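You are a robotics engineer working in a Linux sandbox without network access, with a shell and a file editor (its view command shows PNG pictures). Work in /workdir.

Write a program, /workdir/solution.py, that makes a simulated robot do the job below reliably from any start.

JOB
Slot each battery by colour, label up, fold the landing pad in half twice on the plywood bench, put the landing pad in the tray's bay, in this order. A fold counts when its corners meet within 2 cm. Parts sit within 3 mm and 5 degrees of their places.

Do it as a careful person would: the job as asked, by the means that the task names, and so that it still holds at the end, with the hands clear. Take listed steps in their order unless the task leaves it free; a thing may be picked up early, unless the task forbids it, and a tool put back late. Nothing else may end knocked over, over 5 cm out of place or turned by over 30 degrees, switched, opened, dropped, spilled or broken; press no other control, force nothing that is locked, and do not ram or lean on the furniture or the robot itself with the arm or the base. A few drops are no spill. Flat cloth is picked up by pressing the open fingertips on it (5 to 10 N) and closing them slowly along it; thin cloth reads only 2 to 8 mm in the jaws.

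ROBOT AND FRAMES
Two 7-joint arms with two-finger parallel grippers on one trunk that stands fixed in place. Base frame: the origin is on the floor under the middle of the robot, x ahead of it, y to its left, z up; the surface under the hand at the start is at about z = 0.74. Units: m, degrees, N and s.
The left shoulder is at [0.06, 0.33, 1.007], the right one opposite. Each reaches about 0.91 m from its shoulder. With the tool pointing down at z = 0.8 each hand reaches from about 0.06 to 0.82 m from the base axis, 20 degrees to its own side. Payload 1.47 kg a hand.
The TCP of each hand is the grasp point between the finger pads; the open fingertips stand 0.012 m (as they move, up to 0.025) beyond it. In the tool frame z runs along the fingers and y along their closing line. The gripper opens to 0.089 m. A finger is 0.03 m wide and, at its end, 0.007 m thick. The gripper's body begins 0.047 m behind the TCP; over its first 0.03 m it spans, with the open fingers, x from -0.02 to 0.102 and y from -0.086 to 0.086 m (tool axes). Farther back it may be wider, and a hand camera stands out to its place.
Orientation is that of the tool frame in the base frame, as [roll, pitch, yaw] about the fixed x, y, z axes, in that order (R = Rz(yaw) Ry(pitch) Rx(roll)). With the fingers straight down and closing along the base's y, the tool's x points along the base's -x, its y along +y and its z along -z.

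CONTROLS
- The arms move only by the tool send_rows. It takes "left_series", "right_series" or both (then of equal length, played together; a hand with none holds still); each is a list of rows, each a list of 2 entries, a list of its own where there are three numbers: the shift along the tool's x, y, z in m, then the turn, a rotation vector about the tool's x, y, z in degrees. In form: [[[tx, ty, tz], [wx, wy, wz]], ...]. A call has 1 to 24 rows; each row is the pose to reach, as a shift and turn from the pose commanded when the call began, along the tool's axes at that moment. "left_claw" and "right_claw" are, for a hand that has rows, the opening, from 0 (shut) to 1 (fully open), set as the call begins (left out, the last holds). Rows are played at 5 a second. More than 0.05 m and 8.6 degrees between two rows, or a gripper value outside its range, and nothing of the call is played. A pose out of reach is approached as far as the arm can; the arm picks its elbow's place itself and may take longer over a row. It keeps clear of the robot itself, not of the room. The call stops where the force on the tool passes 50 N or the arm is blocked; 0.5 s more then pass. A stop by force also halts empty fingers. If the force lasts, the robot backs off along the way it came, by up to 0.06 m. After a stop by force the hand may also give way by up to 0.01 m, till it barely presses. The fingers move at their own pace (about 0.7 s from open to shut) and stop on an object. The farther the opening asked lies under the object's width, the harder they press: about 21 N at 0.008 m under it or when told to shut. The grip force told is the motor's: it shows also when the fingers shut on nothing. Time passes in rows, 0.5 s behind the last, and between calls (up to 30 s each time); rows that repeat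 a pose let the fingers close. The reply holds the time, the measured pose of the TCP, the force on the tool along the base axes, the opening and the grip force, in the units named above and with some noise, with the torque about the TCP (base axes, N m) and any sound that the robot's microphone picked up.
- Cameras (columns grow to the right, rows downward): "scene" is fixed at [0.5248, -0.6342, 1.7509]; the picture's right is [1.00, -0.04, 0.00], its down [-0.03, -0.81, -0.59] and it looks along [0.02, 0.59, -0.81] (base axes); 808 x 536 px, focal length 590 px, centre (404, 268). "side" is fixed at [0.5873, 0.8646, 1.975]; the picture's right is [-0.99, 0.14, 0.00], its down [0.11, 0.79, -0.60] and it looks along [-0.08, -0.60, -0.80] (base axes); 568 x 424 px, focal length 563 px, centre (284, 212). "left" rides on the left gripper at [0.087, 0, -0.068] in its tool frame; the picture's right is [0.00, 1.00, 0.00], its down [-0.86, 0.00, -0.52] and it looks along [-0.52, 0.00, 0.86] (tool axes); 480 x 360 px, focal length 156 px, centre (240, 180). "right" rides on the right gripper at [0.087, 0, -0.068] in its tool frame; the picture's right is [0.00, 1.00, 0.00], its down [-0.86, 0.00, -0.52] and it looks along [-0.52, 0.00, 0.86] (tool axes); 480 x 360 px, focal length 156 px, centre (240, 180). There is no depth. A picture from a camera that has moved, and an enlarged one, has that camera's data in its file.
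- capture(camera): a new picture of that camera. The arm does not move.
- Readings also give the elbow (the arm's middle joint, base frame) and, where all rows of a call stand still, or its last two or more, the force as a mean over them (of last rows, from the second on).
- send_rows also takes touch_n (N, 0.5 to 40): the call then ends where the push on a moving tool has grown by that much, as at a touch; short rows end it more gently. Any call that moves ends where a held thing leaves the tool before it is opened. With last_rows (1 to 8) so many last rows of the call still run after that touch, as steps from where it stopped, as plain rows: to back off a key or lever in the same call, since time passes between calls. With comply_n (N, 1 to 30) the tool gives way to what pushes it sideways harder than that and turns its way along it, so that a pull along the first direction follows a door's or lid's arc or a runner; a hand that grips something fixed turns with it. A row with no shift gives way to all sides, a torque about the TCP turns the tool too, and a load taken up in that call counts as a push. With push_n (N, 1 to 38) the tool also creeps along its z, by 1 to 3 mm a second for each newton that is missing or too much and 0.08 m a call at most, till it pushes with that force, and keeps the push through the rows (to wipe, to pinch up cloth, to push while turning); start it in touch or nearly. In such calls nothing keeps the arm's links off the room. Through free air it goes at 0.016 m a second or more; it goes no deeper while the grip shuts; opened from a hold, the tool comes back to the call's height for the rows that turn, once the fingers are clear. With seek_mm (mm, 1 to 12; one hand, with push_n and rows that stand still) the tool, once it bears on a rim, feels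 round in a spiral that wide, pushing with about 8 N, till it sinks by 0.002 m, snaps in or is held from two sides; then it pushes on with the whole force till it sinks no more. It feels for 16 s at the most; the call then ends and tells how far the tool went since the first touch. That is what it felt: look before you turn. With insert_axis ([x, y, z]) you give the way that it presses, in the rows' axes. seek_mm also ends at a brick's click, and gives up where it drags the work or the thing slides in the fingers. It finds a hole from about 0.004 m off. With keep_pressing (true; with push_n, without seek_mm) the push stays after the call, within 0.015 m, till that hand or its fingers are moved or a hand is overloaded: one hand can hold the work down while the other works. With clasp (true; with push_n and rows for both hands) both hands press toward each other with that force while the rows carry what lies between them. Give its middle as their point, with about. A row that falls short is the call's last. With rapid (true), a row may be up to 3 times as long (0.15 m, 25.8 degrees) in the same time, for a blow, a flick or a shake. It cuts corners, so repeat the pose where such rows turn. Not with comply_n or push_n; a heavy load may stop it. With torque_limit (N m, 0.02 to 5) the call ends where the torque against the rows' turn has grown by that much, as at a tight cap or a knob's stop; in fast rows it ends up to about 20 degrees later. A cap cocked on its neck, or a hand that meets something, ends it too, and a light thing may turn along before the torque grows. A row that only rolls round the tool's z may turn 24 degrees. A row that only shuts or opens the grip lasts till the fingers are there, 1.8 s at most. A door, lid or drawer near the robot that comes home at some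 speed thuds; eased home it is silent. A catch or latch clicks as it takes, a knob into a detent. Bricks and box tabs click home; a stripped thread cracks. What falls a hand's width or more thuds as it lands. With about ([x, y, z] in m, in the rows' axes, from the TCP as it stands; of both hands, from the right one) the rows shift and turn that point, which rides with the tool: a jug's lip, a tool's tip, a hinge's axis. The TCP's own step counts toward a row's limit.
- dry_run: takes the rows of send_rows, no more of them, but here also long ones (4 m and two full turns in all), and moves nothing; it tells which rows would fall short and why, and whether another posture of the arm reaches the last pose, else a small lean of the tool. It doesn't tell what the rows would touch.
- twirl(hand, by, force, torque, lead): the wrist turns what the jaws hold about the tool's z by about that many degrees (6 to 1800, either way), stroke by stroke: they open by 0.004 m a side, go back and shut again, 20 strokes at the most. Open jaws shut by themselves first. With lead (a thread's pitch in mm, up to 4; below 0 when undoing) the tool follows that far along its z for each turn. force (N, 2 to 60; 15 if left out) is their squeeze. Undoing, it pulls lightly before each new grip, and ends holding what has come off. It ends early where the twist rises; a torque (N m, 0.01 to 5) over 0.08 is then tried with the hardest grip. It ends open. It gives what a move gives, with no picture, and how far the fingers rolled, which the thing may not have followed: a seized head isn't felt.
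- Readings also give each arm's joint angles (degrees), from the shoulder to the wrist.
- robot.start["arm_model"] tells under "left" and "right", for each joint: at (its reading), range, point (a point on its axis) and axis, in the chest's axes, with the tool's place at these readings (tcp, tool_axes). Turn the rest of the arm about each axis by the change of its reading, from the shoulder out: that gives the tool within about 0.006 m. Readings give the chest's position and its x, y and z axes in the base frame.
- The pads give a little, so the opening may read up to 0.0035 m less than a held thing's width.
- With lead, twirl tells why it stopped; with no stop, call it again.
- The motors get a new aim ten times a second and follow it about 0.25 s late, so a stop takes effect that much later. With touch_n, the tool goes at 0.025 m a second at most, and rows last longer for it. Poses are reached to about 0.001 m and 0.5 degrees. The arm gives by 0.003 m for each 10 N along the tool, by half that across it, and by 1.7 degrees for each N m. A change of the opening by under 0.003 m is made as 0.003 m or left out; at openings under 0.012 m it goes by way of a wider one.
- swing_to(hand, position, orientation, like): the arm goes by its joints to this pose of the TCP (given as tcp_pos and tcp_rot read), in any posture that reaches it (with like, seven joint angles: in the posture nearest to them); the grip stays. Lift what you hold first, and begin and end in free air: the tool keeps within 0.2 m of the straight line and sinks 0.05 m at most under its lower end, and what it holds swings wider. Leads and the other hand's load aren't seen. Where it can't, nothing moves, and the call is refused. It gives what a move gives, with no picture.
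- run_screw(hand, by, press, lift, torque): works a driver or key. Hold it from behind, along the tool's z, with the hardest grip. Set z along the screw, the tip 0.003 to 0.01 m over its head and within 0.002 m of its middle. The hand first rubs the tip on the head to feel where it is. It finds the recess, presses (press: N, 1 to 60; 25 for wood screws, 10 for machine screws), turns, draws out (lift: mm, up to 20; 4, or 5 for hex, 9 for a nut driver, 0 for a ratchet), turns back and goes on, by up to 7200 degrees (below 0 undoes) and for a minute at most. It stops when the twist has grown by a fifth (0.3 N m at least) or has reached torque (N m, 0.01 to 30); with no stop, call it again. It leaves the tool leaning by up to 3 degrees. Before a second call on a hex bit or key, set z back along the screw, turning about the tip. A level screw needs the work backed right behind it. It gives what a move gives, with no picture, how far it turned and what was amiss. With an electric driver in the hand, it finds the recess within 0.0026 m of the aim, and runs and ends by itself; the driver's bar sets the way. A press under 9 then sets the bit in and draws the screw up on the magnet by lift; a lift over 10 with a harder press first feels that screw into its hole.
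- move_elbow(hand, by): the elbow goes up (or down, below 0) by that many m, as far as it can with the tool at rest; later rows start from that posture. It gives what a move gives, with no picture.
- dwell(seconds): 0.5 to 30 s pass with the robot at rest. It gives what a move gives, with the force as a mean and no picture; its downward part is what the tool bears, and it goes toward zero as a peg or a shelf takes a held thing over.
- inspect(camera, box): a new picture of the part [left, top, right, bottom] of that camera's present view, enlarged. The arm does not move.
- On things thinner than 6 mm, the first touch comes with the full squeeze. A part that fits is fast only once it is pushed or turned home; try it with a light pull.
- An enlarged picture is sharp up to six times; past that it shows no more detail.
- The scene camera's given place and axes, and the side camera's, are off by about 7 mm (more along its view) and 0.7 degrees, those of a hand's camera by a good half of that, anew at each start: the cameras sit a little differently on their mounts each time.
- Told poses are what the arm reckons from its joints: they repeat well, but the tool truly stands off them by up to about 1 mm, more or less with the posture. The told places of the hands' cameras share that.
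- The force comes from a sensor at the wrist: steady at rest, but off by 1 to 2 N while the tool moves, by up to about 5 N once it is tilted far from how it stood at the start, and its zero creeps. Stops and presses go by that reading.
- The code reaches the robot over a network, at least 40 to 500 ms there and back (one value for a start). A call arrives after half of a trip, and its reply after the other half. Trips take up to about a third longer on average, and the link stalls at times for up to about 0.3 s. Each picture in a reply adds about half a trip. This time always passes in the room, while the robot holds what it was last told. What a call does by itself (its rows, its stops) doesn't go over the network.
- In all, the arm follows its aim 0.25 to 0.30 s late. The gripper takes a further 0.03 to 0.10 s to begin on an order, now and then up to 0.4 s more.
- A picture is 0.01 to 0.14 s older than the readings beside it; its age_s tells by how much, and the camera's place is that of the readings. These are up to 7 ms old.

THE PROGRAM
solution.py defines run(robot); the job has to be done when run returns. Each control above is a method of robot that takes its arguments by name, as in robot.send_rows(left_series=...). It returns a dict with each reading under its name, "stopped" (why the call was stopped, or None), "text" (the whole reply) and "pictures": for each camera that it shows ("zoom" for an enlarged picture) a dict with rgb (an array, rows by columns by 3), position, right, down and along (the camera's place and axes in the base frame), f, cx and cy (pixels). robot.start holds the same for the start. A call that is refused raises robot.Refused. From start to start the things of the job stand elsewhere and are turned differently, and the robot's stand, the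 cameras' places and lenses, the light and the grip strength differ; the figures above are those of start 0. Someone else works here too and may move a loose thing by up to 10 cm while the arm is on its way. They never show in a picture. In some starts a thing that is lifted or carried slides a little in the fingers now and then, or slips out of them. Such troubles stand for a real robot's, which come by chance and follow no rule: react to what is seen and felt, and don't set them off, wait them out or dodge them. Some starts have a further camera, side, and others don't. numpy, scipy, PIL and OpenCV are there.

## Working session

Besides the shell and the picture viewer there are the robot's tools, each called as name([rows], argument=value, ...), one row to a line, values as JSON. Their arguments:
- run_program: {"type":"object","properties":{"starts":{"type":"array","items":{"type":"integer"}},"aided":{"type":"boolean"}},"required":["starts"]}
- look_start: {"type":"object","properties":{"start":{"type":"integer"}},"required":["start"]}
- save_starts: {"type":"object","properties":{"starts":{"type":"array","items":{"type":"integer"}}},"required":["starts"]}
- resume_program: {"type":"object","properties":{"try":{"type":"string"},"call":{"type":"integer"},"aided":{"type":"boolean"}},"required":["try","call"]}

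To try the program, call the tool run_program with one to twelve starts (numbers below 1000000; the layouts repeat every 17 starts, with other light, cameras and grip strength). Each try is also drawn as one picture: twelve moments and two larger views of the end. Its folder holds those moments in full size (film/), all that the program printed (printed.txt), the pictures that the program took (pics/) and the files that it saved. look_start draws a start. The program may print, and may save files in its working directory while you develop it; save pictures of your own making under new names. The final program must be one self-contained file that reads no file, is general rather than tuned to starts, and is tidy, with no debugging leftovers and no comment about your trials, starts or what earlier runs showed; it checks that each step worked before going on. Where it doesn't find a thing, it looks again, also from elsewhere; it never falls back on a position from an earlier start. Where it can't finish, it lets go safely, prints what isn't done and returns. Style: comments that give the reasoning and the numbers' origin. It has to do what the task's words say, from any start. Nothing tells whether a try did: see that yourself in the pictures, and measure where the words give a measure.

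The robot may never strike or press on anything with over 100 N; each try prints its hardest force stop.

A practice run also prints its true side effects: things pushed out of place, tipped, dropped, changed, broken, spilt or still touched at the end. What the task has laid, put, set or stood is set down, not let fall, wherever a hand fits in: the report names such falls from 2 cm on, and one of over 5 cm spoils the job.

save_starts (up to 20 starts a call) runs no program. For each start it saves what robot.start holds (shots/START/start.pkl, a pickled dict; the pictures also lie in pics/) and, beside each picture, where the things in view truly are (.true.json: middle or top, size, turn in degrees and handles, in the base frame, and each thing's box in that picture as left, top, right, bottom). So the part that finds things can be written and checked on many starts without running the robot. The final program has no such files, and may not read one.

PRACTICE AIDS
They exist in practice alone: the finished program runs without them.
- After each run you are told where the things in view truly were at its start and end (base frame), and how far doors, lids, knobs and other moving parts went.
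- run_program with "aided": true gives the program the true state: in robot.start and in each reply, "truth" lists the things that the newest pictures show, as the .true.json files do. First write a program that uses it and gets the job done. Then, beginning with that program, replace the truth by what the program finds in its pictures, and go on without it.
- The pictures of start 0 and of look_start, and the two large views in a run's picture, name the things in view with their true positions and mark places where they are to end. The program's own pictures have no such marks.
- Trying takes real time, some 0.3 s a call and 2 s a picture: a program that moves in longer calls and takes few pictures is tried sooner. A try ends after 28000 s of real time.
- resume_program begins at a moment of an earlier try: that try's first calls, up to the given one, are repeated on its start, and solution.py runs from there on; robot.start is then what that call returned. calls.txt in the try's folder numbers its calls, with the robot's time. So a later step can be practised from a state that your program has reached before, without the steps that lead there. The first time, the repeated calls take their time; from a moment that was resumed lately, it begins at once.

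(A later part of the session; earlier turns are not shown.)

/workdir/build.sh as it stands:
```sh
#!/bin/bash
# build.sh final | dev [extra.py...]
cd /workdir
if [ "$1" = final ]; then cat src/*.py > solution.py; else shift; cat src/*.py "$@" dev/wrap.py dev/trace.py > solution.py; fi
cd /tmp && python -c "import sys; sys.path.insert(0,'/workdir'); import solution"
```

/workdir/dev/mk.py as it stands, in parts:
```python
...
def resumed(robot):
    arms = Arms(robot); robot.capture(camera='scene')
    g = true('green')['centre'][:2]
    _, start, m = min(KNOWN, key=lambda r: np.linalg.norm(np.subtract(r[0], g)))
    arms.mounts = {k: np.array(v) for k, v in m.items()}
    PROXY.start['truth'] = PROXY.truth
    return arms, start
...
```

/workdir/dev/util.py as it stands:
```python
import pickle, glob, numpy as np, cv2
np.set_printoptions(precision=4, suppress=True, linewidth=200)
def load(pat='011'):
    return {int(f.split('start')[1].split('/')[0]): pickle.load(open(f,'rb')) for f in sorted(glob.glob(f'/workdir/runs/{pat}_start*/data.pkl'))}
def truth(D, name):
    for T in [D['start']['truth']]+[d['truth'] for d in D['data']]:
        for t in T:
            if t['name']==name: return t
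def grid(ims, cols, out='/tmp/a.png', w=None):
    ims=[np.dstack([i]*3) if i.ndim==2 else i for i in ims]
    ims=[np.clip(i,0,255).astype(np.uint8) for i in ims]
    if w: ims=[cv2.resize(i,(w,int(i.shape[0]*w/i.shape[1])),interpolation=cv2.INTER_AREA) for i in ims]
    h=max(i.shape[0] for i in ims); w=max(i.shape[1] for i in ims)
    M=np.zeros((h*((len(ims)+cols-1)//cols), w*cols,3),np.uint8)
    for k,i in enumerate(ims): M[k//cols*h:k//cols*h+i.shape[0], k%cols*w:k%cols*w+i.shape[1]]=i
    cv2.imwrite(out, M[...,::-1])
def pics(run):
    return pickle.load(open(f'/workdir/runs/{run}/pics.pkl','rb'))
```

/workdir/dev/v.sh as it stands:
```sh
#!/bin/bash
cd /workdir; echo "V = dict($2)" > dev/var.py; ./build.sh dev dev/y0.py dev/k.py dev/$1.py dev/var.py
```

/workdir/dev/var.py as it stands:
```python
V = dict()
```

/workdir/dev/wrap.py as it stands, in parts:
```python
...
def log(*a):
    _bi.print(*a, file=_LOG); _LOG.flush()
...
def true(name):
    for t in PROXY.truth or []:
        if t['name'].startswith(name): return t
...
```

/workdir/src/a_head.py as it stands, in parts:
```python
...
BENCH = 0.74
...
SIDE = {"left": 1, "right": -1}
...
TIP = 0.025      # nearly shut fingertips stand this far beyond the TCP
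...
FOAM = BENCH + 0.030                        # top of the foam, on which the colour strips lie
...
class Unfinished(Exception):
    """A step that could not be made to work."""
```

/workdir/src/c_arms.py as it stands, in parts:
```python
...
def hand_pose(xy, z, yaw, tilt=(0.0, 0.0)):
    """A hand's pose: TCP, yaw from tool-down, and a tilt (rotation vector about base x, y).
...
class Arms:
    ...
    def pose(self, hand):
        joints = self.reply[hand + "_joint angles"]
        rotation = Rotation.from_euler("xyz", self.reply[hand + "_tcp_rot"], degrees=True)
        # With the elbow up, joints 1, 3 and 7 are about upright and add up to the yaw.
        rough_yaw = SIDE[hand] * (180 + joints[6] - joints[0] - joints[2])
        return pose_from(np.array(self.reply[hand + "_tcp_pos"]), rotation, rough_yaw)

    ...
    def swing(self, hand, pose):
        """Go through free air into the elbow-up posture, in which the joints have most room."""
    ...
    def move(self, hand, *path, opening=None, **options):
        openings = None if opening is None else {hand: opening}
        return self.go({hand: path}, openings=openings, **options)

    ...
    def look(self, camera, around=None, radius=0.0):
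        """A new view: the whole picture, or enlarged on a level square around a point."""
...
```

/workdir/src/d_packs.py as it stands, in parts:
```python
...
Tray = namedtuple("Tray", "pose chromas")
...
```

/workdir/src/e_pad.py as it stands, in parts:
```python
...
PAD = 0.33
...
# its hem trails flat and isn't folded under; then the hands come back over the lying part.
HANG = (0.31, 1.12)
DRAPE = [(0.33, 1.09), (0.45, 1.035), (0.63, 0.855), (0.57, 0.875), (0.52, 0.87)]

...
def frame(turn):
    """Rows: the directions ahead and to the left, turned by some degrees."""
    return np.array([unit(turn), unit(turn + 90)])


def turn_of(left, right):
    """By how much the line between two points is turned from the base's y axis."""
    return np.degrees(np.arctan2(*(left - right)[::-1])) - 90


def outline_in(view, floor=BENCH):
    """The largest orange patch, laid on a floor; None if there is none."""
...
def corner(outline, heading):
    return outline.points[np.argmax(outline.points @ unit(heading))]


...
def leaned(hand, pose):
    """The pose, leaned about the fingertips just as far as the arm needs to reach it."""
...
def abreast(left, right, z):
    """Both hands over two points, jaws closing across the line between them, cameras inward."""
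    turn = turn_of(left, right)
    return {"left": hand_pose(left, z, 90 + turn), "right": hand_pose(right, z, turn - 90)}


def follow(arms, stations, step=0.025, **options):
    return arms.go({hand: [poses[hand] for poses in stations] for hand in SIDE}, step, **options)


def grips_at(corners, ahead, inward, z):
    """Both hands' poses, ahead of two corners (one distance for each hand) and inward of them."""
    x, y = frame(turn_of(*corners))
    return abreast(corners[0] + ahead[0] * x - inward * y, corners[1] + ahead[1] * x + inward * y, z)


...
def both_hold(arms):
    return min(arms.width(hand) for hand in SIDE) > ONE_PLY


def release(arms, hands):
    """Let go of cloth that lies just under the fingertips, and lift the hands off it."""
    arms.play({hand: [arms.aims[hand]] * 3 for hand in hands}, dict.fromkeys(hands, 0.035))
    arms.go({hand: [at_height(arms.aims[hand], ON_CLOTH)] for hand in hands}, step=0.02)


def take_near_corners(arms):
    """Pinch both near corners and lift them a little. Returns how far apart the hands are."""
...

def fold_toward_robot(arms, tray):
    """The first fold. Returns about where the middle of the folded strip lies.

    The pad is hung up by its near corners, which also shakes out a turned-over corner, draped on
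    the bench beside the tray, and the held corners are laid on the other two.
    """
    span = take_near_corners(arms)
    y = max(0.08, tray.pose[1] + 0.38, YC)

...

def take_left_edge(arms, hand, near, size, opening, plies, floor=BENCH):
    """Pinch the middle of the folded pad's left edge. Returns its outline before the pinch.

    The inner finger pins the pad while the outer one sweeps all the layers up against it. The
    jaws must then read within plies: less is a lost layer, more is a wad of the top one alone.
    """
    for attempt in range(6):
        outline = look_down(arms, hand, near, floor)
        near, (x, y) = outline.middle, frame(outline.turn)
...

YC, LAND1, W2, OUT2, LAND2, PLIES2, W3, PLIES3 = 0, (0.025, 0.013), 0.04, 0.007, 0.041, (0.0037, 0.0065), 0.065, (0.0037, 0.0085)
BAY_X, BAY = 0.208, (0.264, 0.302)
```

```bash
cd /workdir && cat dev/show.py; grep -E "capture|inspect" runs/029_start22/log.txt | cut -c1-120; python dev/show.py 4 029_start21:45,47,49,51 029_start33:45,47,49,51 029_start31:45,47,49,53
```

```text
import sys; sys.path.insert(0,'/workdir/dev')
from util import *
# show.py cols run:n,n,n run:n ...
ims=[]
for a in sys.argv[2:]:
    r,ns=a.split(':'); P=pickle.load(open(f'/workdir/runs/{r}/pics.pkl','rb'))
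    for n in (sorted(P) if ns=='all' else map(int,ns.split(','))):
        im=P[n]['pic']['rgb'].copy(); im=cv2.resize(im,(480,int(480*im.shape[0]/im.shape[1])),interpolation=cv2.INTER_AREA); cv2.putText(im,f'{r} #{n}',(3,14),0,0.45,(0,255,255)); ims.append(im)
grid(ims,int(sys.argv[1]))
#1 capture {'camera': 'scene'} [resumed<quick<DEV]
#5 capture {'camera': 'left'} [look<near_corners<take_near_corners<fold_toward_robot<DEV]
#7 capture {'camera': 'left'} [look<corner_near<take_near_corners<fold_toward_robot<DEV]
#8 inspect {'camera': 'left', 'box': [183, 126, 290, 207]} [look<corner_near<take_near_corners<fold_toward_robot<DEV]
#9 capture {'camera': 'right'} [look<corner_near<take_near_corners<fold_toward_robot<DEV]
#10 inspect {'camera': 'right', 'box': [187, 122, 298, 206]} [look<corner_near<take_near_corners<fold_toward_robot<DEV]
#23 capture {'camera': 'left'} [look<fold_toward_robot<DEV]
#24 capture {'camera': 'right'} [look<fold_toward_robot<DEV]
#30 capture {'camera': 'scene'} [padlog<DEV]
#31 capture {'camera': 'left'} [corners_now<grab<DEV]
#33 capture {'camera': 'left'} [look<grab<DEV]
#34 inspect {'camera': 'left', 'box': [121, 83, 327, 237]} [look<grab<DEV]
#44 capture {'camera': 'left'} [corners_now<rel<DEV]
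#47 capture {'camera': 'left'} [corners_now<rel<DEV]
#49 capture {'camera': 'left'} [corners_now<rel<DEV]
#51 capture {'camera': 'left'} [corners_now<rel<DEV]
#53 capture {'camera': 'left'} [corners_now<rel<DEV]Traceback (most recent call last):
  File "/workdir/dev/show.py", line 8, in <module>
    im=P[n]['pic']['rgb'].copy(); im=cv2.resize(im,(480,int(480*im.shape[0]/im.shape[1])),interpolation=cv2.INTER_AREA); cv2.putText(im,f'{r} #{n}',(3,14),0,0.45,(0,255,255)); ims.append(im)
       ~^^^
KeyError: 45
```

```bash
cd /workdir && python dev/show.py 4 029_start21:47,49,51,53 029_start31:47,49,51,53 029_start22:23,24,31,34
```

```text
(no output)
```

View /tmp/a.png

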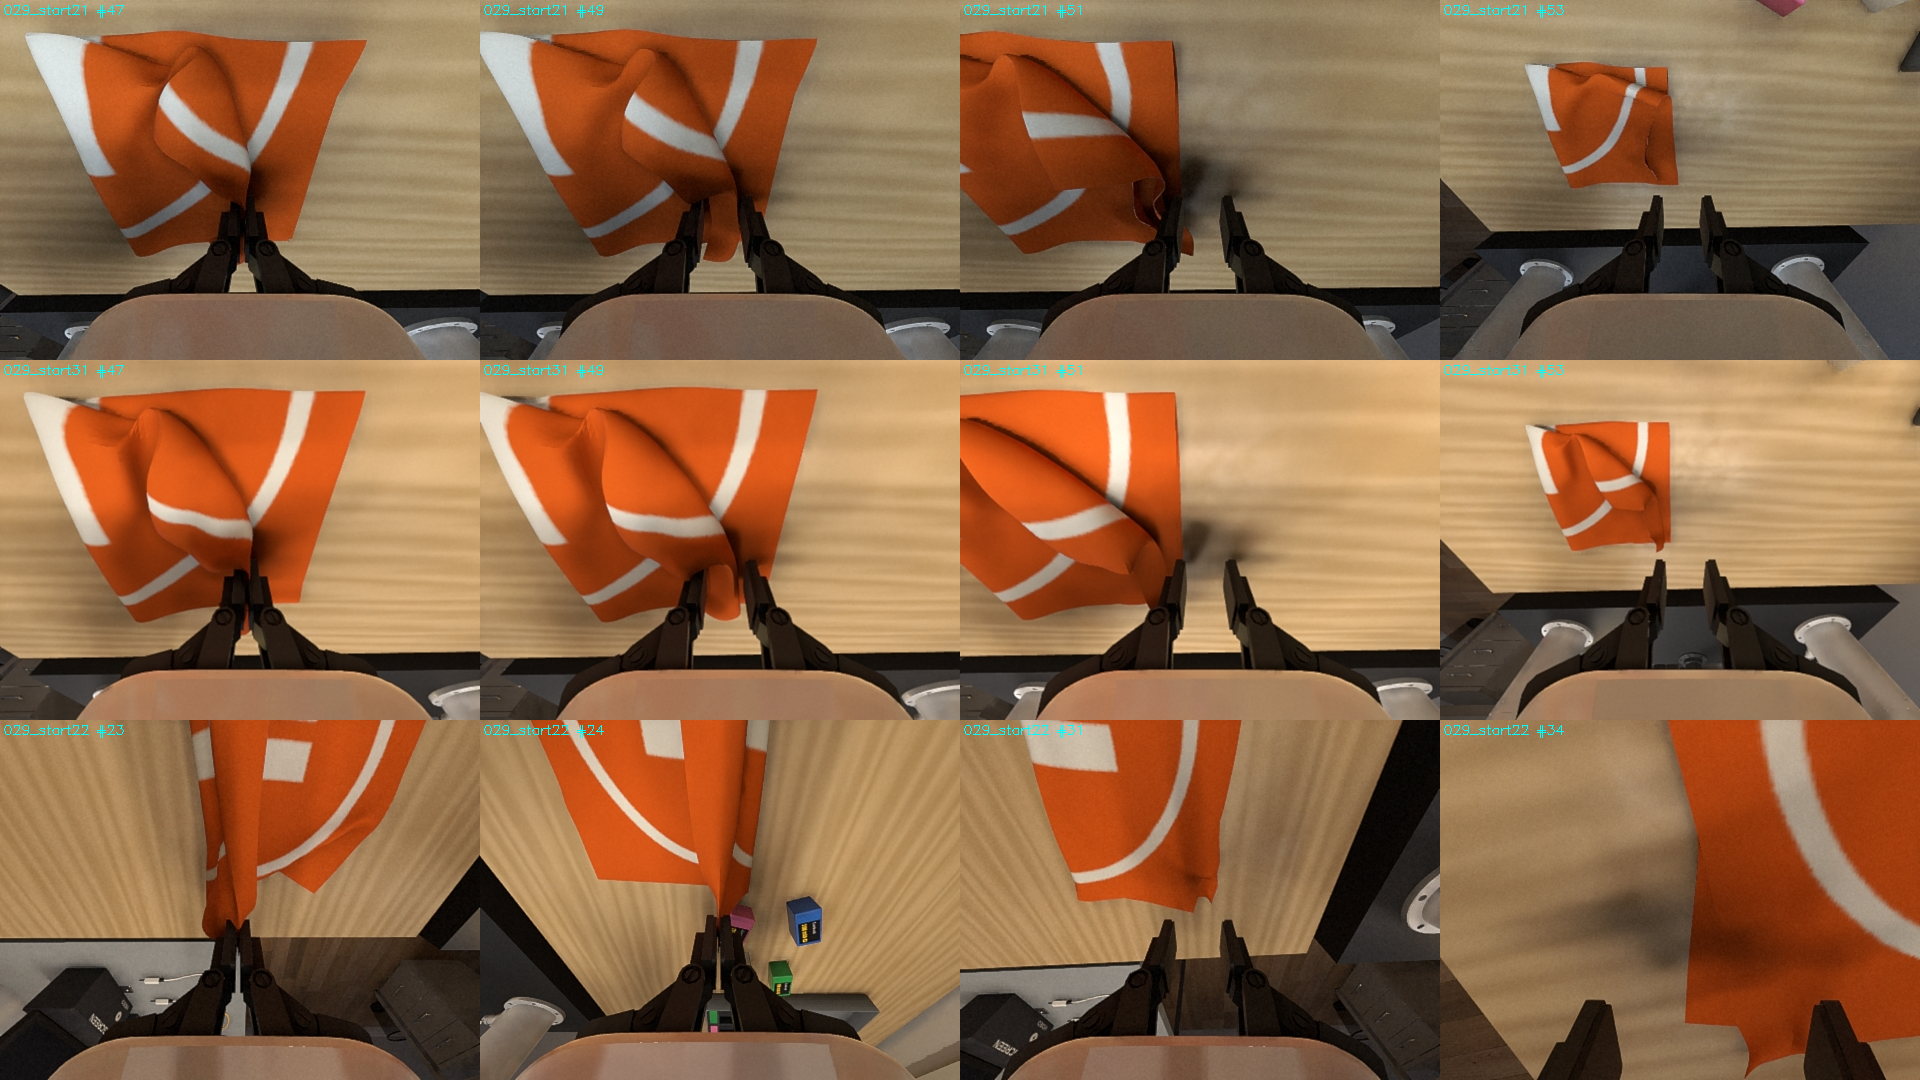

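```bash
cd /workdir && grep -h "@@ T" runs/027*/log.txt | sort -k3,3 | cut -c5-170; sed -n 1,200p dev/x3.py | head -40
```

```text
 A | edge -2 pre [-11, -7, -1] w 0.0036 0.0032 C0 [-31, -9, 8] C3 [-15, -20, -3] moved [-3, 3, -1]
 A | edge 1 pre [15, 0, 0] w 0.0092 0.0088 C0 [-11, -17, 0] C3 [-13, 20, -69] moved [0, 6, 0]
 A | edge 10 pre [0, 10, 0] w 0.0105 0.0095 C0 [-17, -17, -3] C3 [-20, -18, -4] moved [-10, 19, 0]
 A | edge 2 pre [-2, 4, 0] w 0.0032 0.0024 C0 [-26, -20, -2] C3 [-13, 28, -69] moved [2, 15, 0]
 A | edge 3 pre [-3, 9, 0] w 0.0024 0.0024 C0 [-28, -16, -3] C3 [-22, 21, -69] moved [-8, 10, 0]
 A | edge 3 pre [-4, 6, 0] w 0.0029 0.0023 C0 [-29, -14, -2] C3 [-18, 25, -69] moved [-3, 14, 0]
 A | edge 3 pre [1, 2, 0] w 0.0041 0.0041 C0 [-15, -18, -2] C3 [-14, -19, -3] moved [-7, 27, 0]
 A | edge 37 pre [6, 39, 0] w 0.0039 0.002 C0 [-13, -20, 12] C3 [-15, -3, -69] moved [0, 21, 0]
 D | edge -1 pre [-8, 1, 4] w 0.0091 0.0088 C0 [-50, -20, 12] C3 [-41, -10, -3] moved [-2, -23, 0]
 D | edge -2 pre [2, 2, 1] w 0.0037 0.0037 C0 [-30, 3, -1] C3 [-26, -8, -2] moved [0, -3, 0]
 D | edge 5 pre [-3, 9, 0] w 0.0031 0.0031 C0 [-45, -17, 6] C3 [-37, -16, -4] moved [-8, -6, 0]
 E | edge 0 pre [2, 1, 1] w 0.0104 0.0104 C0 [-17, -21, 8] C3 [-15, 38, -69] moved [1, 15, 0]
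 E | edge 2 pre [-8, 7, 0] w 0.006 0.0029 C0 [-30, -19, -1] C3 [-22, -20, -4] moved [-11, -2, 5]
 E | edge 4 pre [4, 6, 6] w 0.0088 0.0082 C0 [-14, -16, 0] C3 [-13, 28, -69] moved [0, 9, 0]
 E | edge 9 pre [-2, 11, 0] w 0.0048 0.0031 C0 [-20, -19, -2] C3 [-15, -20, -3] moved [-9, 13, 0]
 F | edge -1 pre [-3, 3, 0] w 0.0032 0.0032 C0 [-48, 30, -7] C3 [-36, 28, -9] moved [23, 2, 0]
 F | edge -13 pre [4, -14, 1] w 0.004 0.0028 C0 [-71, 2, 21] C3 [-37, 24, -20] moved [16, 2, 1]
 F | edge -3 pre [-11, -7, 0] w 0.0035 0.0035 C0 [-44, 29, -2] C3 [-36, 19, -1] moved [17, 4, 0]
 F | edge -3 pre [0, 4, 5] w 0.0028 0.0028 C0 [-30, 31, 1] C3 [-30, 21, -2] moved [13, 3, 0]
 F | edge -3 pre [2, 3, 1] w 0.0032 0.0032 C0 [-28, 29, -4] C3 [-26, 20, -8] moved [13, 4, 0]
 F | edge 10 pre [2, 28, 0] w 0.0082 0.0074 C0 [-69, 17, 7] C3 [-71, 2, -9] moved [5, 0, 0]
 F | edge 4 pre [-2, 10, 5] w 0.0041 0.0037 C0 [-58, 18, 1] C3 [-59, 10, 3] moved [5, 8, 0]
 F | edge 7 pre [0, 4, 4] w 0.0092 0.002 C0 [-53, 17, 21] C3 [-65, 52, -69] moved [4, 4, 0]
 G | edge -14 pre [-7, 8, 1] w 0.0035 0.0035 C0 [-51, 37, 6] C3 [-45, 30, 2] moved [-2, 1, 0]
 G | edge -33 pre [-7, 10, 0] w 0.0032 0.0024 C0 [-71, 26, -36] C3 [-67, 16, -58] moved [-9, -67, 1]
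 G | edge -4 pre [-3, 2, 0] w 0.0031 0.0027 C0 [-61, 5, 17] C3 [-60, 0, -20] moved [8, -32, 0]
 G | edge -6 pre [-13, -3, 0] w 0.0032 0.0029 C0 [-50, 26, 10] C3 [-51, 6, 14] moved [10, -5, 0]
 G | edge 1 pre [-3, -4, 5] w 0.01 0.0092 C0 [-71, -21, 13] C3 [-51, 45, -69] moved [6, 6, 0]
 G | edge 6 pre [-16, 10, 0] w 0.0044 0.004 C0 [-68, 25, -5] C3 [-64, 17, 0] moved [-10, 5, 0]
 H | edge -10 pre [-16, 6, 0] w 0.0035 0.0035 C0 [-61, 30, -12] C3 [-49, 28, -8] moved [-3, 23, 0]
 H | edge -2 pre [3, 3, 1] w 0.0024 0.0024 C0 [-42, 23, -5] C3 [-48, 44, -69] moved [10, 24, 0]
 H | edge 11 pre [1, 29, 0] w 0.0047 0.0027 C0 [-62, 20, 4] C3 [-70, -2, -5] moved [3, 22, 0]
# pinch lab
PV = {
 'sym50': dict(w=0.05, x=0.033, y=0.014),
 'sym36': dict(w=0.036, x=0.026, y=0.014),
 'sym65': dict(w=0.065, x=0.040, y=0.014),
 'diag': dict(w=0.067, x=0.011, y=0.011, yaw=45),
 'sweep50': dict(w=0.05, x=0.021, y=0.014, sweep=0.025),
 'along50': dict(w=0.05, x=0.014, y=0.033, yaw=90),
 'out50': dict(w=0.05, x=0.018, y=0.014),
}
def DEV(robot):
    arms = Arms(robot)
    arms.swing("left", hand_pose((0.45, 0.3), 0.95, 90)); arms.swing("right", hand_pose((0.42, -0.1), 0.95, -90))
    names = list(PV); k0 = [1,2,4,5,7,8,10,14,16].index(layout())
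    for name in (names * 3)[k0:k0 + 5]:
        V = PV[name]
        C = padlog(arms, 'before2', 'left'); A, B = C[0, :2], C[1, :2]
        yaw = np.degrees(np.arctan2(*(A - B)[::-1])) - 90
        half = np.linalg.norm(A - B) / 2 - V['y']; mid = (A + B) / 2 + V['x'] * unit(yaw)
        yaws = (90 + V.get('yaw', 0), -90 - V.get('yaw', 0)); w = V['w']
        at = lambda dx, z, h=half: both(mid + dx * unit(yaw), z, h, yaws, yaw)
        follow(arms, [at(0, 0.80)], step=0.04, openings={h: w for h in SIDE})
        sw = V.get('sweep', 0)
        pinch(arms, at(0, 0.8), w, {h: unit(yaw) * sw for h in SIDE})
        w0 = [arms.width(h) for h in SIDE]
        follow(arms, [at(sw - 0.01, 0.80), at(sw - 0.005, 0.85)], step=0.02)
        w1 = [arms.width(h) for h in SIDE]
        C1 = padlog(arms, 'before2', 'left')
        held = [((C1[i] - arms.pose(h)[:3]) * 1000).round().astype(int).tolist() for i, h in enumerate(SIDE)]
        follow(arms, [at(-0.005 - w / 3, 0.79, half + 0.002), at(-0.005 - w / 3, 0.772, half + 0.002)], step=0.02)
        arms.play({h: [arms.aims[h]] * 2 for h in SIDE}, {h: min(w, 0.05) for h in SIDE})
        follow(arms, [at(-0.005 - w / 3, 0.82)], step=0.03)
        C2 = padlog(arms, 'before2', 'left')
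        rel = [[round(1000 * (C2[i, :2] - arms.pose(h)[:2]) @ unit(yaw + a)) for a in (0, 90)] + [round(1000 * (C2[i, 2] - 0.741))] for i, h in enumerate(SIDE)]
        log('%%', name, w0, w1, 'held', held, 'landed', rel, 'top', true('landing')['top_z'])
```

```bash
cd /workdir && python - <<'E'
import pickle,numpy as np
s=pickle.load(open('shots/0/start.pkl','rb'))
for h in ('left',):
    m=s['arm_model'][h]
    print(m if not isinstance(m,dict) else {k:v for k,v in m.items()})
import glob,json
for i in range(17):
    t=json.load(open(glob.glob(f'shots/{i}/pics/*scene.true.json')[0]))
    t=t if isinstance(t,list) else t['things']
    print(i,[(x['name'][:8],x.get('centre') or x.get('top'),x.get('size')) for x in t if x['name'].startswith(('grey','plywood'))])
E
```

```text
{'at': [39.09, -17.04, -14.62, 119.13, -4.34, 77.39, -153.93], 'range': [[-175.0, 175.0], [-116.0, 118.0], [-175.0, 175.0], [-3.0, 181.0], [-175.0, 175.0], [-95.0, 178.0], [-175.0, 175.0]], 'point': [[0.06, 0.33, 0.0], [0.06, 0.33, 0.0], [-0.0066, 0.3841, 0.2801], [0.0394, 0.3638, 0.295], [0.3575, 0.2149, 0.2958], [0.3575, 0.2149, 0.2958], [0.4258, 0.1815, 0.1989]], 'axis': [[0.0, 0.0, -1.0], [0.6306, 0.7761, 0.0], [0.2274, -0.1847, -0.9561], [0.4229, 0.9032, -0.0739], [-0.8769, 0.4284, 0.2179], [0.439, 0.8985, -0.0001], [-0.0004, 0.0002, 1.0]], 'slides': [False, False, False, False, False, False, False], 'tcp': [0.4259, 0.1815, 0.0491], 'tool_axes': [[-1.0, -0.0005, -0.0004], [-0.0005, 1.0, -0.0002], [0.0004, -0.0002, -1.0]]}
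0 [('plywood ', [0.625, -0.225, 0.74], [1.41, 0.8]), ('grey fie', [0.67, -0.35, 0.758], [0.31, 0.36, 0.036])]
1 [('plywood ', [0.625, -0.325, 0.74], [1.41, 0.8]), ('grey fie', [0.67, -0.45, 0.758], [0.31, 0.36, 0.036])]
2 [('plywood ', [0.625, -0.225, 0.74], [1.41, 0.8]), ('grey fie', [0.67, -0.35, 0.758], [0.31, 0.36, 0.036])]
3 [('plywood ', [0.625, -0.325, 0.74], [1.41, 0.8])]
4 [('plywood ', [0.625, -0.325, 0.74], [1.41, 0.8]), ('grey fie', [0.67, -0.45, 0.758], [0.31, 0.36, 0.036])]
5 [('plywood ', [0.625, -0.275, 0.74], [1.41, 0.8]), ('grey fie', [0.67, -0.4, 0.758], [0.31, 0.36, 0.036])]
6 [('plywood ', [0.625, -0.325, 0.74], [1.41, 0.8]), ('grey fie', [0.67, -0.45, 0.758], [0.31, 0.36, 0.036])]
7 [('plywood ', [0.625, -0.225, 0.74], [1.41, 0.8]), ('grey fie', [0.67, -0.35, 0.758], [0.31, 0.36, 0.036])]
8 [('plywood ', [0.625, -0.225, 0.74], [1.41, 0.8]), ('grey fie', [0.67, -0.35, 0.758], [0.31, 0.36, 0.036])]
9 [('plywood ', [0.625, -0.275, 0.74], [1.41, 0.8]), ('grey fie', [0.67, -0.4, 0.758], [0.31, 0.36, 0.036])]
10 [('plywood ', [0.625, -0.275, 0.74], [1.41, 0.8]), ('grey fie', [0.67, -0.4, 0.758], [0.31, 0.36, 0.036])]
11 [('plywood ', [0.625, -0.325, 0.74], [1.41, 0.8])]
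12 [('plywood ', [0.675, -0.125, 0.74], [1.41, 0.8]), ('grey fie', [0.72, -0.25, 0.758], [0.31, 0.36, 0.036])]
13 [('plywood ', [0.625, -0.175, 0.74], [1.41, 0.8]), ('grey fie', [0.67, -0.3, 0.758], [0.31, 0.36, 0.036])]
14 [('plywood ', [0.625, -0.275, 0.74], [1.41, 0.8]), ('grey fie', [0.67, -0.4, 0.758], [0.31, 0.36, 0.036])]
15 [('plywood ', [0.625, -0.225, 0.74], [1.41, 0.8]), ('grey fie', [0.67, -0.35, 0.758], [0.31, 0.36, 0.036])]
16 [('plywood ', [0.625, -0.325, 0.74], [1.41, 0.8]), ('grey fie', [0.67, -0.45, 0.758], [0.31, 0.36, 0.036])]
```

View /workdir/runs/029_start31/film.png

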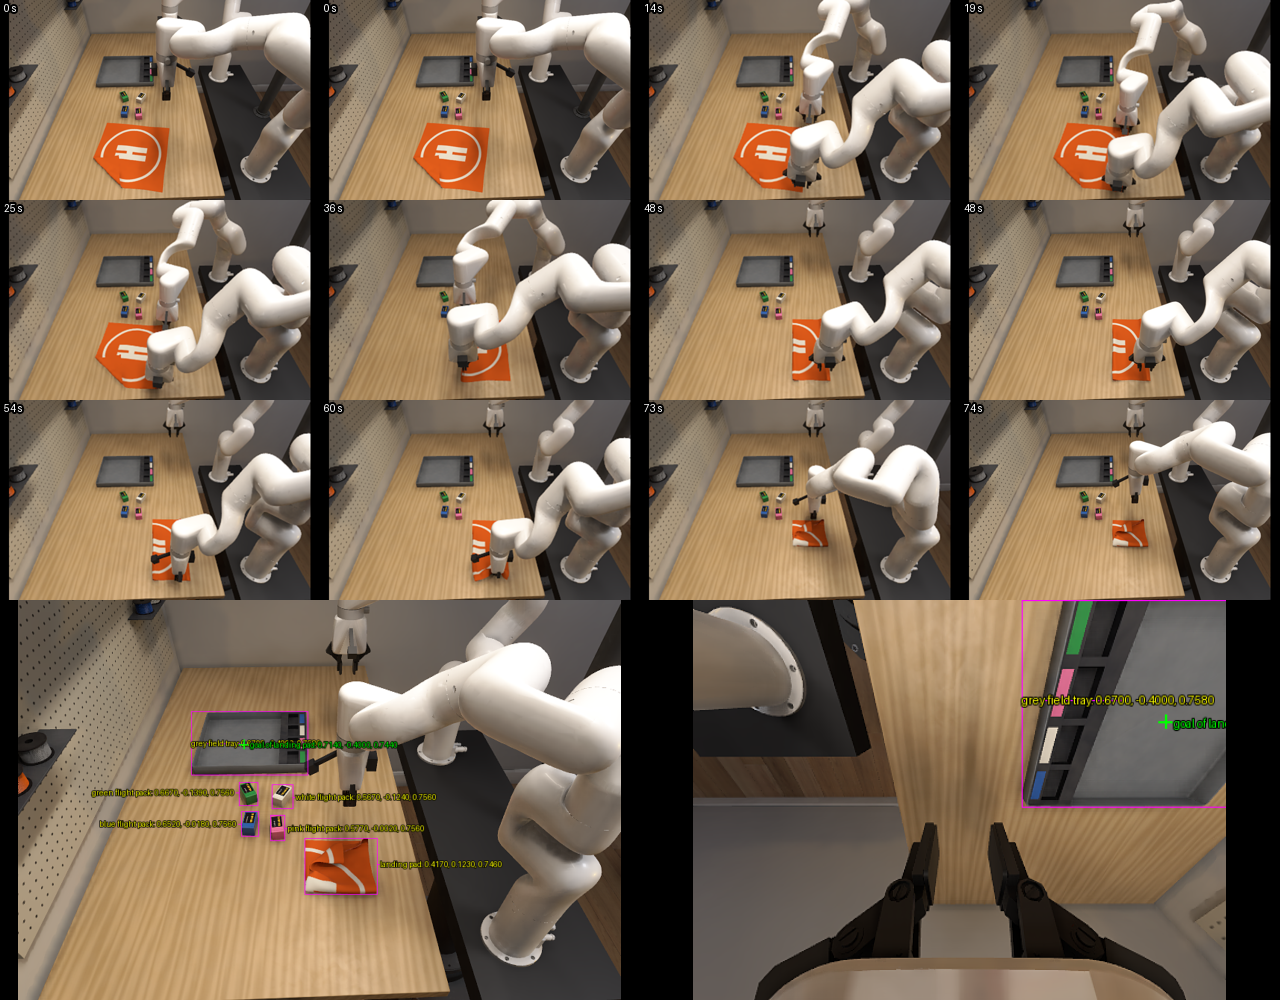

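```bash
cd /workdir && cat > dev/lay.py <<'E'
import numpy as np, itertools
S={'l':np.array([0.06,0.33,1.007]),'r':np.array([0.06,-0.33,1.007])}
U,F=0.298,0.351
def u(a): return np.array([np.cos(np.radians(a)),np.sin(np.radians(a))])
def arm(h,xy,z):
    s=S[h]; d=np.r_[xy-s[:2],0]; r=np.linalg.norm(d); d/=r
    top=np.r_[xy,z+0.247]; w=top-0.076*d; L=np.linalg.norm(w-s)
    reach=np.linalg.norm(top-s)
    L=min(L,U+F-1e-4); e=(w-s)/np.linalg.norm(w-s); a=(U*U-F*F+L*L)/(2*L); n=np.array([0,0,1.])-e[2]*e; n/=np.linalg.norm(n)
    el=s+a*e+np.sqrt(U*U-a*a)*n
    caps=[(np.r_[xy,z+0.06],top+[0,0,0.0],0.042),(top,w,0.05),(w,el,0.055),(el,s,0.06)]
    t=np.linspace(0,1,9)[:,None]
    return reach,np.vstack([p+(q-p)*t for p,q,_ in caps]),np.repeat([c[2] for c in caps],9)
def pair(l,r,z):
    a=arm('l',l,z); b=arm('r',r,z)
    return max(a[0],b[0]),(np.linalg.norm(a[1][:,None]-b[1][None],axis=2)-a[2][:,None]-b[2][None]).min()
def ev(th,H,tx,ty,a1,a2):
    d,n=u(th),u(th+90); P=lambda a,b:H+a*d+b*n
    R=[];C=[]
    for a,z in ((-0.03,1.12),(0.11,1.035),(0.29,0.855),(0.02,0.78)):
        r,c=pair(P(a,0.151*a1),P(a,-0.151*a1),z); R.append(r); C.append(c)
    R2=[];C2=[]
    for b,z in ((0.145,0.765),(0,0.87),(-0.145,0.78)):
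        h,k=P(0.014,b),P(0.151,b)
        r,c=pair(*((h,k) if a2 else (k,h)),z); R2.append(r); C2.append(c)
    pts=np.array([P(a,b) for a in np.linspace(0,0.2,5) for b in np.linspace(-.165,.165,9)])
    room=min(pts[:,0].min()-(tx-0.445),ty+0.83-pts[:,1].max(),np.maximum(tx-0.18-pts[:,0],pts[:,1]-ty-0.155).min())
    return max(R),min(C),max(R2),min(C2),room
if __name__=='__main__':
  for tx,ty in ((0.67,-0.45),(0.67,-0.35),(0.67,-0.3),(0.72,-0.25)):
    print(tx,ty)
    for th in range(-90,91,15):
        best=None
        for x,y,a1,a2 in itertools.product(np.arange(0.26,0.56,0.02),np.arange(-0.2,0.3,0.02),(1,-1) if abs(th)>70 else (1,),(0,1)):
            r1,c1,r2,c2,room=v=ev(th,np.array([x,y]),tx,ty,a1,a2)
            s=min(0.70-r1,0.69-r2,c1-0.01,c2-0.01,room-0.025)
            if best is None or s>best[0]: best=(s,x,y,a1,a2,v)
        print('  ',th,np.round(best[:5],3),np.round(best[5],3))
E
time python dev/lay.py
```

```text
0.67 -0.45
   -90 [-0.012  0.42  -0.02  -1.     1.   ] [0.712 0.006 0.623 0.037 0.03 ]
   -75 [0.004 0.42  0.2   1.    1.   ] [0.696 0.017 0.684 0.037 0.036]
   -60 [-0.013  0.4    0.16   1.     1.   ] [0.713 0.086 0.692 0.037 0.032]
   -45 [-0.007  0.36   0.1    1.     1.   ] [0.701 0.157 0.664 0.035 0.018]
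   -30 [0.008 0.34  0.1   1.    1.   ] [0.661 0.186 0.681 0.019 0.033]
   -15 [-0.006  0.3    0.12   1.     1.   ] [0.584 0.202 0.695 0.004 0.032]
   0 [-0.019  0.26  -0.14   1.     0.   ] [ 0.592  0.202  0.708 -0.009  0.03 ]
   15 [-0.006  0.3   -0.12   1.     0.   ] [0.584 0.202 0.695 0.004 0.032]
   30 [ 0.008  0.34  -0.1    1.     0.   ] [0.661 0.186 0.681 0.019 0.033]
   45 [-0.007  0.36  -0.14   1.     0.   ] [0.683 0.141 0.69  0.037 0.018]
   60 [-0.013  0.4   -0.16   1.     0.   ] [0.713 0.086 0.692 0.037 0.032]
   75 [ 0.004  0.42  -0.2    1.     0.   ] [0.696 0.017 0.685 0.037 0.036]
   90 [-0.012  0.42   0.02  -1.     0.   ] [0.712 0.006 0.623 0.037 0.03 ]
0.67 -0.35
   -90 [-0.015  0.4    0.12   1.     1.   ] [0.707 0.007 0.57  0.037 0.01 ]
   -75 [0.004 0.42  0.2   1.    1.   ] [0.696 0.017 0.684 0.037 0.036]
   -60 [-0.013  0.4    0.16   1.     1.   ] [0.713 0.086 0.692 0.037 0.032]
   -45 [-0.007  0.36   0.1    1.     1.   ] [0.701 0.157 0.664 0.035 0.018]
   -30 [0.008 0.34  0.1   1.    1.   ] [0.661 0.186 0.681 0.019 0.033]
   -15 [-0.006  0.3    0.12   1.     1.   ] [0.584 0.202 0.695 0.004 0.032]
   0 [-0.019  0.26  -0.14   1.     0.   ] [ 0.592  0.202  0.708 -0.009  0.03 ]
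   15 [-0.013  0.28  -0.06   1.     0.   ] [ 0.583  0.202  0.636 -0.002  0.012]
   30 [-0.001  0.34  -0.04   1.     0.   ] [0.685 0.198 0.641 0.009 0.033]
   45 [-0.012  0.36  -0.1    1.     0.   ] [0.701 0.157 0.664 0.035 0.013]
   60 [-0.027  0.38  -0.1    1.     0.   ] [0.727 0.115 0.64  0.037 0.012]
   75 [-0.014  0.4   -0.14   1.     0.   ] [0.714 0.048 0.633 0.037 0.012]
   90 [-0.012  0.42   0.02  -1.     0.   ] [0.712 0.006 0.623 0.037 0.03 ]
0.67 -0.3
   -90 [-0.015  0.4    0.12   1.     1.   ] [0.707 0.007 0.57  0.037 0.01 ]
   -75 [0.004 0.42  0.2   1.    1.   ] [0.696 0.017 0.684 0.037 0.036]
   -60 [-0.013  0.4    0.16   1.     1.   ] [0.713 0.086 0.692 0.037 0.032]
   -45 [-0.007  0.36   0.1    1.     1.   ] [0.701 0.157 0.664 0.035 0.018]
   -30 [0.008 0.34  0.1   1.    1.   ] [0.661 0.186 0.681 0.019 0.033]
   -15 [-0.006  0.3    0.12   1.     1.   ] [0.584 0.202 0.695 0.004 0.032]
   0 [-0.019  0.26  -0.14   1.     0.   ] [ 0.592  0.202  0.708 -0.009  0.03 ]
   15 [-0.019  0.28  -0.02   1.     0.   ] [ 0.597  0.202  0.605 -0.009  0.012]
   30 [-0.004  0.34  -0.02   1.     0.   ] [0.694 0.201 0.628 0.006 0.024]
   45 [-0.021  0.36  -0.06   1.     0.   ] [0.72  0.169 0.639 0.033 0.004]
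   60 [-0.034  0.36  -0.06   1.     0.   ] [ 0.734  0.135  0.601  0.037 -0.008]
   75 [-0.029  0.38  -0.1    1.     0.   ] [ 0.724  0.069  0.594  0.037 -0.004]
   90 [-0.012  0.42   0.02  -1.     0.   ] [0.712 0.006 0.623 0.037 0.03 ]
0.72 -0.25
   -90 [-0.025  0.44   0.14   1.     1.   ] [ 0.722 -0.009  0.614  0.037  0.   ]
   -75 [-0.019  0.44   0.2    1.     1.   ] [0.713 0.016 0.7   0.037 0.006]
   -60 [-0.03  0.42  0.16  1.    1.  ] [0.73  0.085 0.708 0.037 0.002]
   -45 [-0.027  0.4    0.12   1.     1.   ] [0.727 0.146 0.707 0.035 0.008]
   -30 [-0.007  0.38   0.08   1.     1.   ] [0.705 0.188 0.697 0.012 0.023]
   -15 [-0.015  0.34   0.1    1.     1.   ] [ 0.627  0.202  0.705 -0.002  0.022]
   0 [-0.023  0.28  -0.12   1.     0.   ] [ 0.599  0.202  0.701 -0.013  0.005]
   15 [-0.029  0.32   0.02   1.     0.   ] [ 0.65   0.202  0.605 -0.019  0.002]
   30 [-0.022  0.36  -0.02   1.     0.   ] [0.712 0.2   0.643 0.004 0.003]
   45 [-0.037  0.38  -0.06   1.     0.   ] [ 0.737  0.167  0.655  0.032 -0.012]
   60 [-0.053  0.4   -0.12   1.     0.   ] [ 0.733  0.104  0.668  0.037 -0.028]
   75 [-0.044  0.42  -0.02  -1.     0.   ] [ 0.743 -0.034  0.591  0.037 -0.014]
   90 [-0.025  0.44   0.04  -1.     0.   ] [ 0.717 -0.007  0.651  0.037  0.   ]/workdir/dev/lay.py:10: RuntimeWarning: invalid value encountered in sqrt
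  el=s+a*e+np.sqrt(U*U-a*a)*n

real	1m16.410s
user	1m15.607s
sys	0m0.030s
```

```bash
cd /workdir && cp src/e_pad.py dev/e_pad_onehand.txt && python - <<'E'
s=open('src/e_pad.py').read()
s=s.replace('''HANG = (0.31, 1.12)
DRAPE = [(0.33, 1.09), (0.45, 1.035), (0.63, 0.855), (0.57, 0.875), (0.52, 0.87)]''','''HANG = (-0.03, 1.12)
DRAPE = [(-0.01, 1.09), (0.11, 1.035), (0.29, 0.855), (0.23, 0.875), (0.18, 0.87)]
SKEW = -30''')
a=s.index('def fold_toward_robot('); b=s.index('def take_left_edge(')
s=s[:a]+'''def fold_toward_robot(arms, hem):
    """The first fold. Returns the two places where the corners meet.

    The pad is hung up by its near corners, which also shakes out a turned-over corner, draped on
    the bench with its lower hem's middle at hem, and the held corners are laid on the other two.
    """
    span = take_near_corners(arms)
    x, y = frame(SKEW)

    def station(ahead, z):
        poses = abreast(hem + ahead * x + span / 2 * y, hem + ahead * x - span / 2 * y, z)
        return {hand: leaned(hand, pose) for hand, pose in poses.items()}

    for _ in range(4):
        follow(arms, [station(*HANG)], 0.035)
        arms.robot.dwell(seconds=1)
        follow(arms, [station(*place) for place in DRAPE])
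        outlines = [outline_in(arms.look(hand)) for hand in SIDE]
        if None in outlines or not both_hold(arms):
            raise Unfinished("the landing pad slipped")
        # The held part is in the air and seems wider than it is; 150 degrees picks the lying corners.
        corners = [corner(outline, SKEW + 150 * SIDE[hand]) for hand, outline in zip(SIDE, outlines)]
        if lies_straight(corners):
            break
    inward = (np.linalg.norm(np.subtract(*corners)) - span) / 2 - 0.003
    # The pinched hem stands up in the jaws, and falls out ahead of them as they open.
    ahead = np.array(LAND1)
    follow(arms, [grips_at(corners, ahead + 0.03, inward, 0.82),
                  grips_at(corners, ahead, inward, 0.79)])
    follow(arms, [grips_at(corners, ahead, inward, BENCH + TIP + 0.017)], 0.006)
    release(arms, SIDE)
    return corners


def lies_straight(corners):
    """A corner that is turned under or rucked up shortens the hem."""
    return abs(np.linalg.norm(np.subtract(*corners)) - PAD - 0.005) < 0.01


'''+s[b:]
s=s.replace('(0.025, 0.013), 0.04','(0.025, 0.010), 0.04')
open('src/e_pad.py','w').write(s)
s=open('dev/y0.py').read()
s+='''
_ls = lies_straight
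def lies_straight(c):
    C = np.array(true('landing')['own_corners'])
    log('   corners', c, round(1000 * np.linalg.norm(c[0] - c[1])), round(turn_of(*c), 1), 'err', (1000 * (c[0] - C[3, :2])).round(), (1000 * (c[1] - C[2, :2])).round(), 'z', C[3, 2], C[2, 2]); return _ls(c)
def quick(robot):
    arms, start = resumed(robot)
    arms.swing("left", hand_pose((0.36, 0.45), 1.0, 90)); arms.swing("right", hand_pose((0.36, -0.35), 1.0, -90))
    t = true('grey')['centre']
    return arms, start, Tray(np.array([t[0] - 0.164, t[1], FOAM, 0, 0]), None)
def corners_now(arms, cam='left'):
    arms.robot.capture(camera=cam); return np.array(true('landing')['own_corners'])
def rel(arms, tag, turn=SKEW, cam='left', ref=2):
    C = corners_now(arms, cam)
    r = lambda v: (1000 * np.r_[frame(turn) @ v[:2], v[2]]).round().astype(int).tolist()
    log('@@', tag, *[f'C{k} {r(C[k] - C[ref])}' for k in (2, 1, 0, 3) if k != ref], 'hand', r(arms.pose('left')[:3] - C[ref]), 'ref', (C[ref] * 1000).round().astype(int).tolist(), 'open', true('landing')['lies_open'],
        'max', round(1000 * max(np.linalg.norm(a - b) for a in C for b in C)))
    return C
def joints(arms, tag):
    log('@@ J', tag, *[(np.round(arms.reply[h + '_joint angles']).astype(int).tolist(), ((arms.pose(h) - arms.aims[h]) * [1e3, 1e3, 1e3, 1, 1, 1]).round().astype(int).tolist()) for h in SIDE], arms.reply['stopped'])
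'''
open('dev/y0.py','w').write(s)
E
cat > dev/y6.py <<'E'
def DEV(robot):
    arms, start, tray = quick(robot)
    hem = np.array([0.34, 0.10])
    corners = fold_toward_robot(arms, hem)
    C = rel(arms, 'fold1')
    d, n = frame(SKEW); H = (C[2, :2] + C[3, :2]) / 2
    def st(b, z, gap=0.137): return {'left': hand_pose(H + 0.014 * d + b * n, z, SKEW), 'right': hand_pose(H + (0.014 + gap) * d + b * n, z, SKEW - 180)}
    s = st(-0.145, 0.86)
    arms.move('right', hand_pose(s['right'][:2] + 0.08 * d, 0.86, s['right'][3])); arms.move('left', s['left']); arms.move('right', s['right'])
    joints(arms, 'right end')
    for b, z in ((-0.145, 0.81), (0, 0.87), (0.145, 0.81), (0, 0.87), (-0.145, 0.81), (-0.19, 1.12), (-0.05, 1.035), (0.13, 0.855)):
        want = st(b, z); follow(arms, [want]); arms.aims.update(want); joints(arms, (b, z))
        if b in (-0.145, 0.145): arms.look('left'); arms.look('right')
        arms.aims = {h: arms.pose(h) for h in SIDE}
E
dev/v.sh y6 ""
```

```text
(no output)
```

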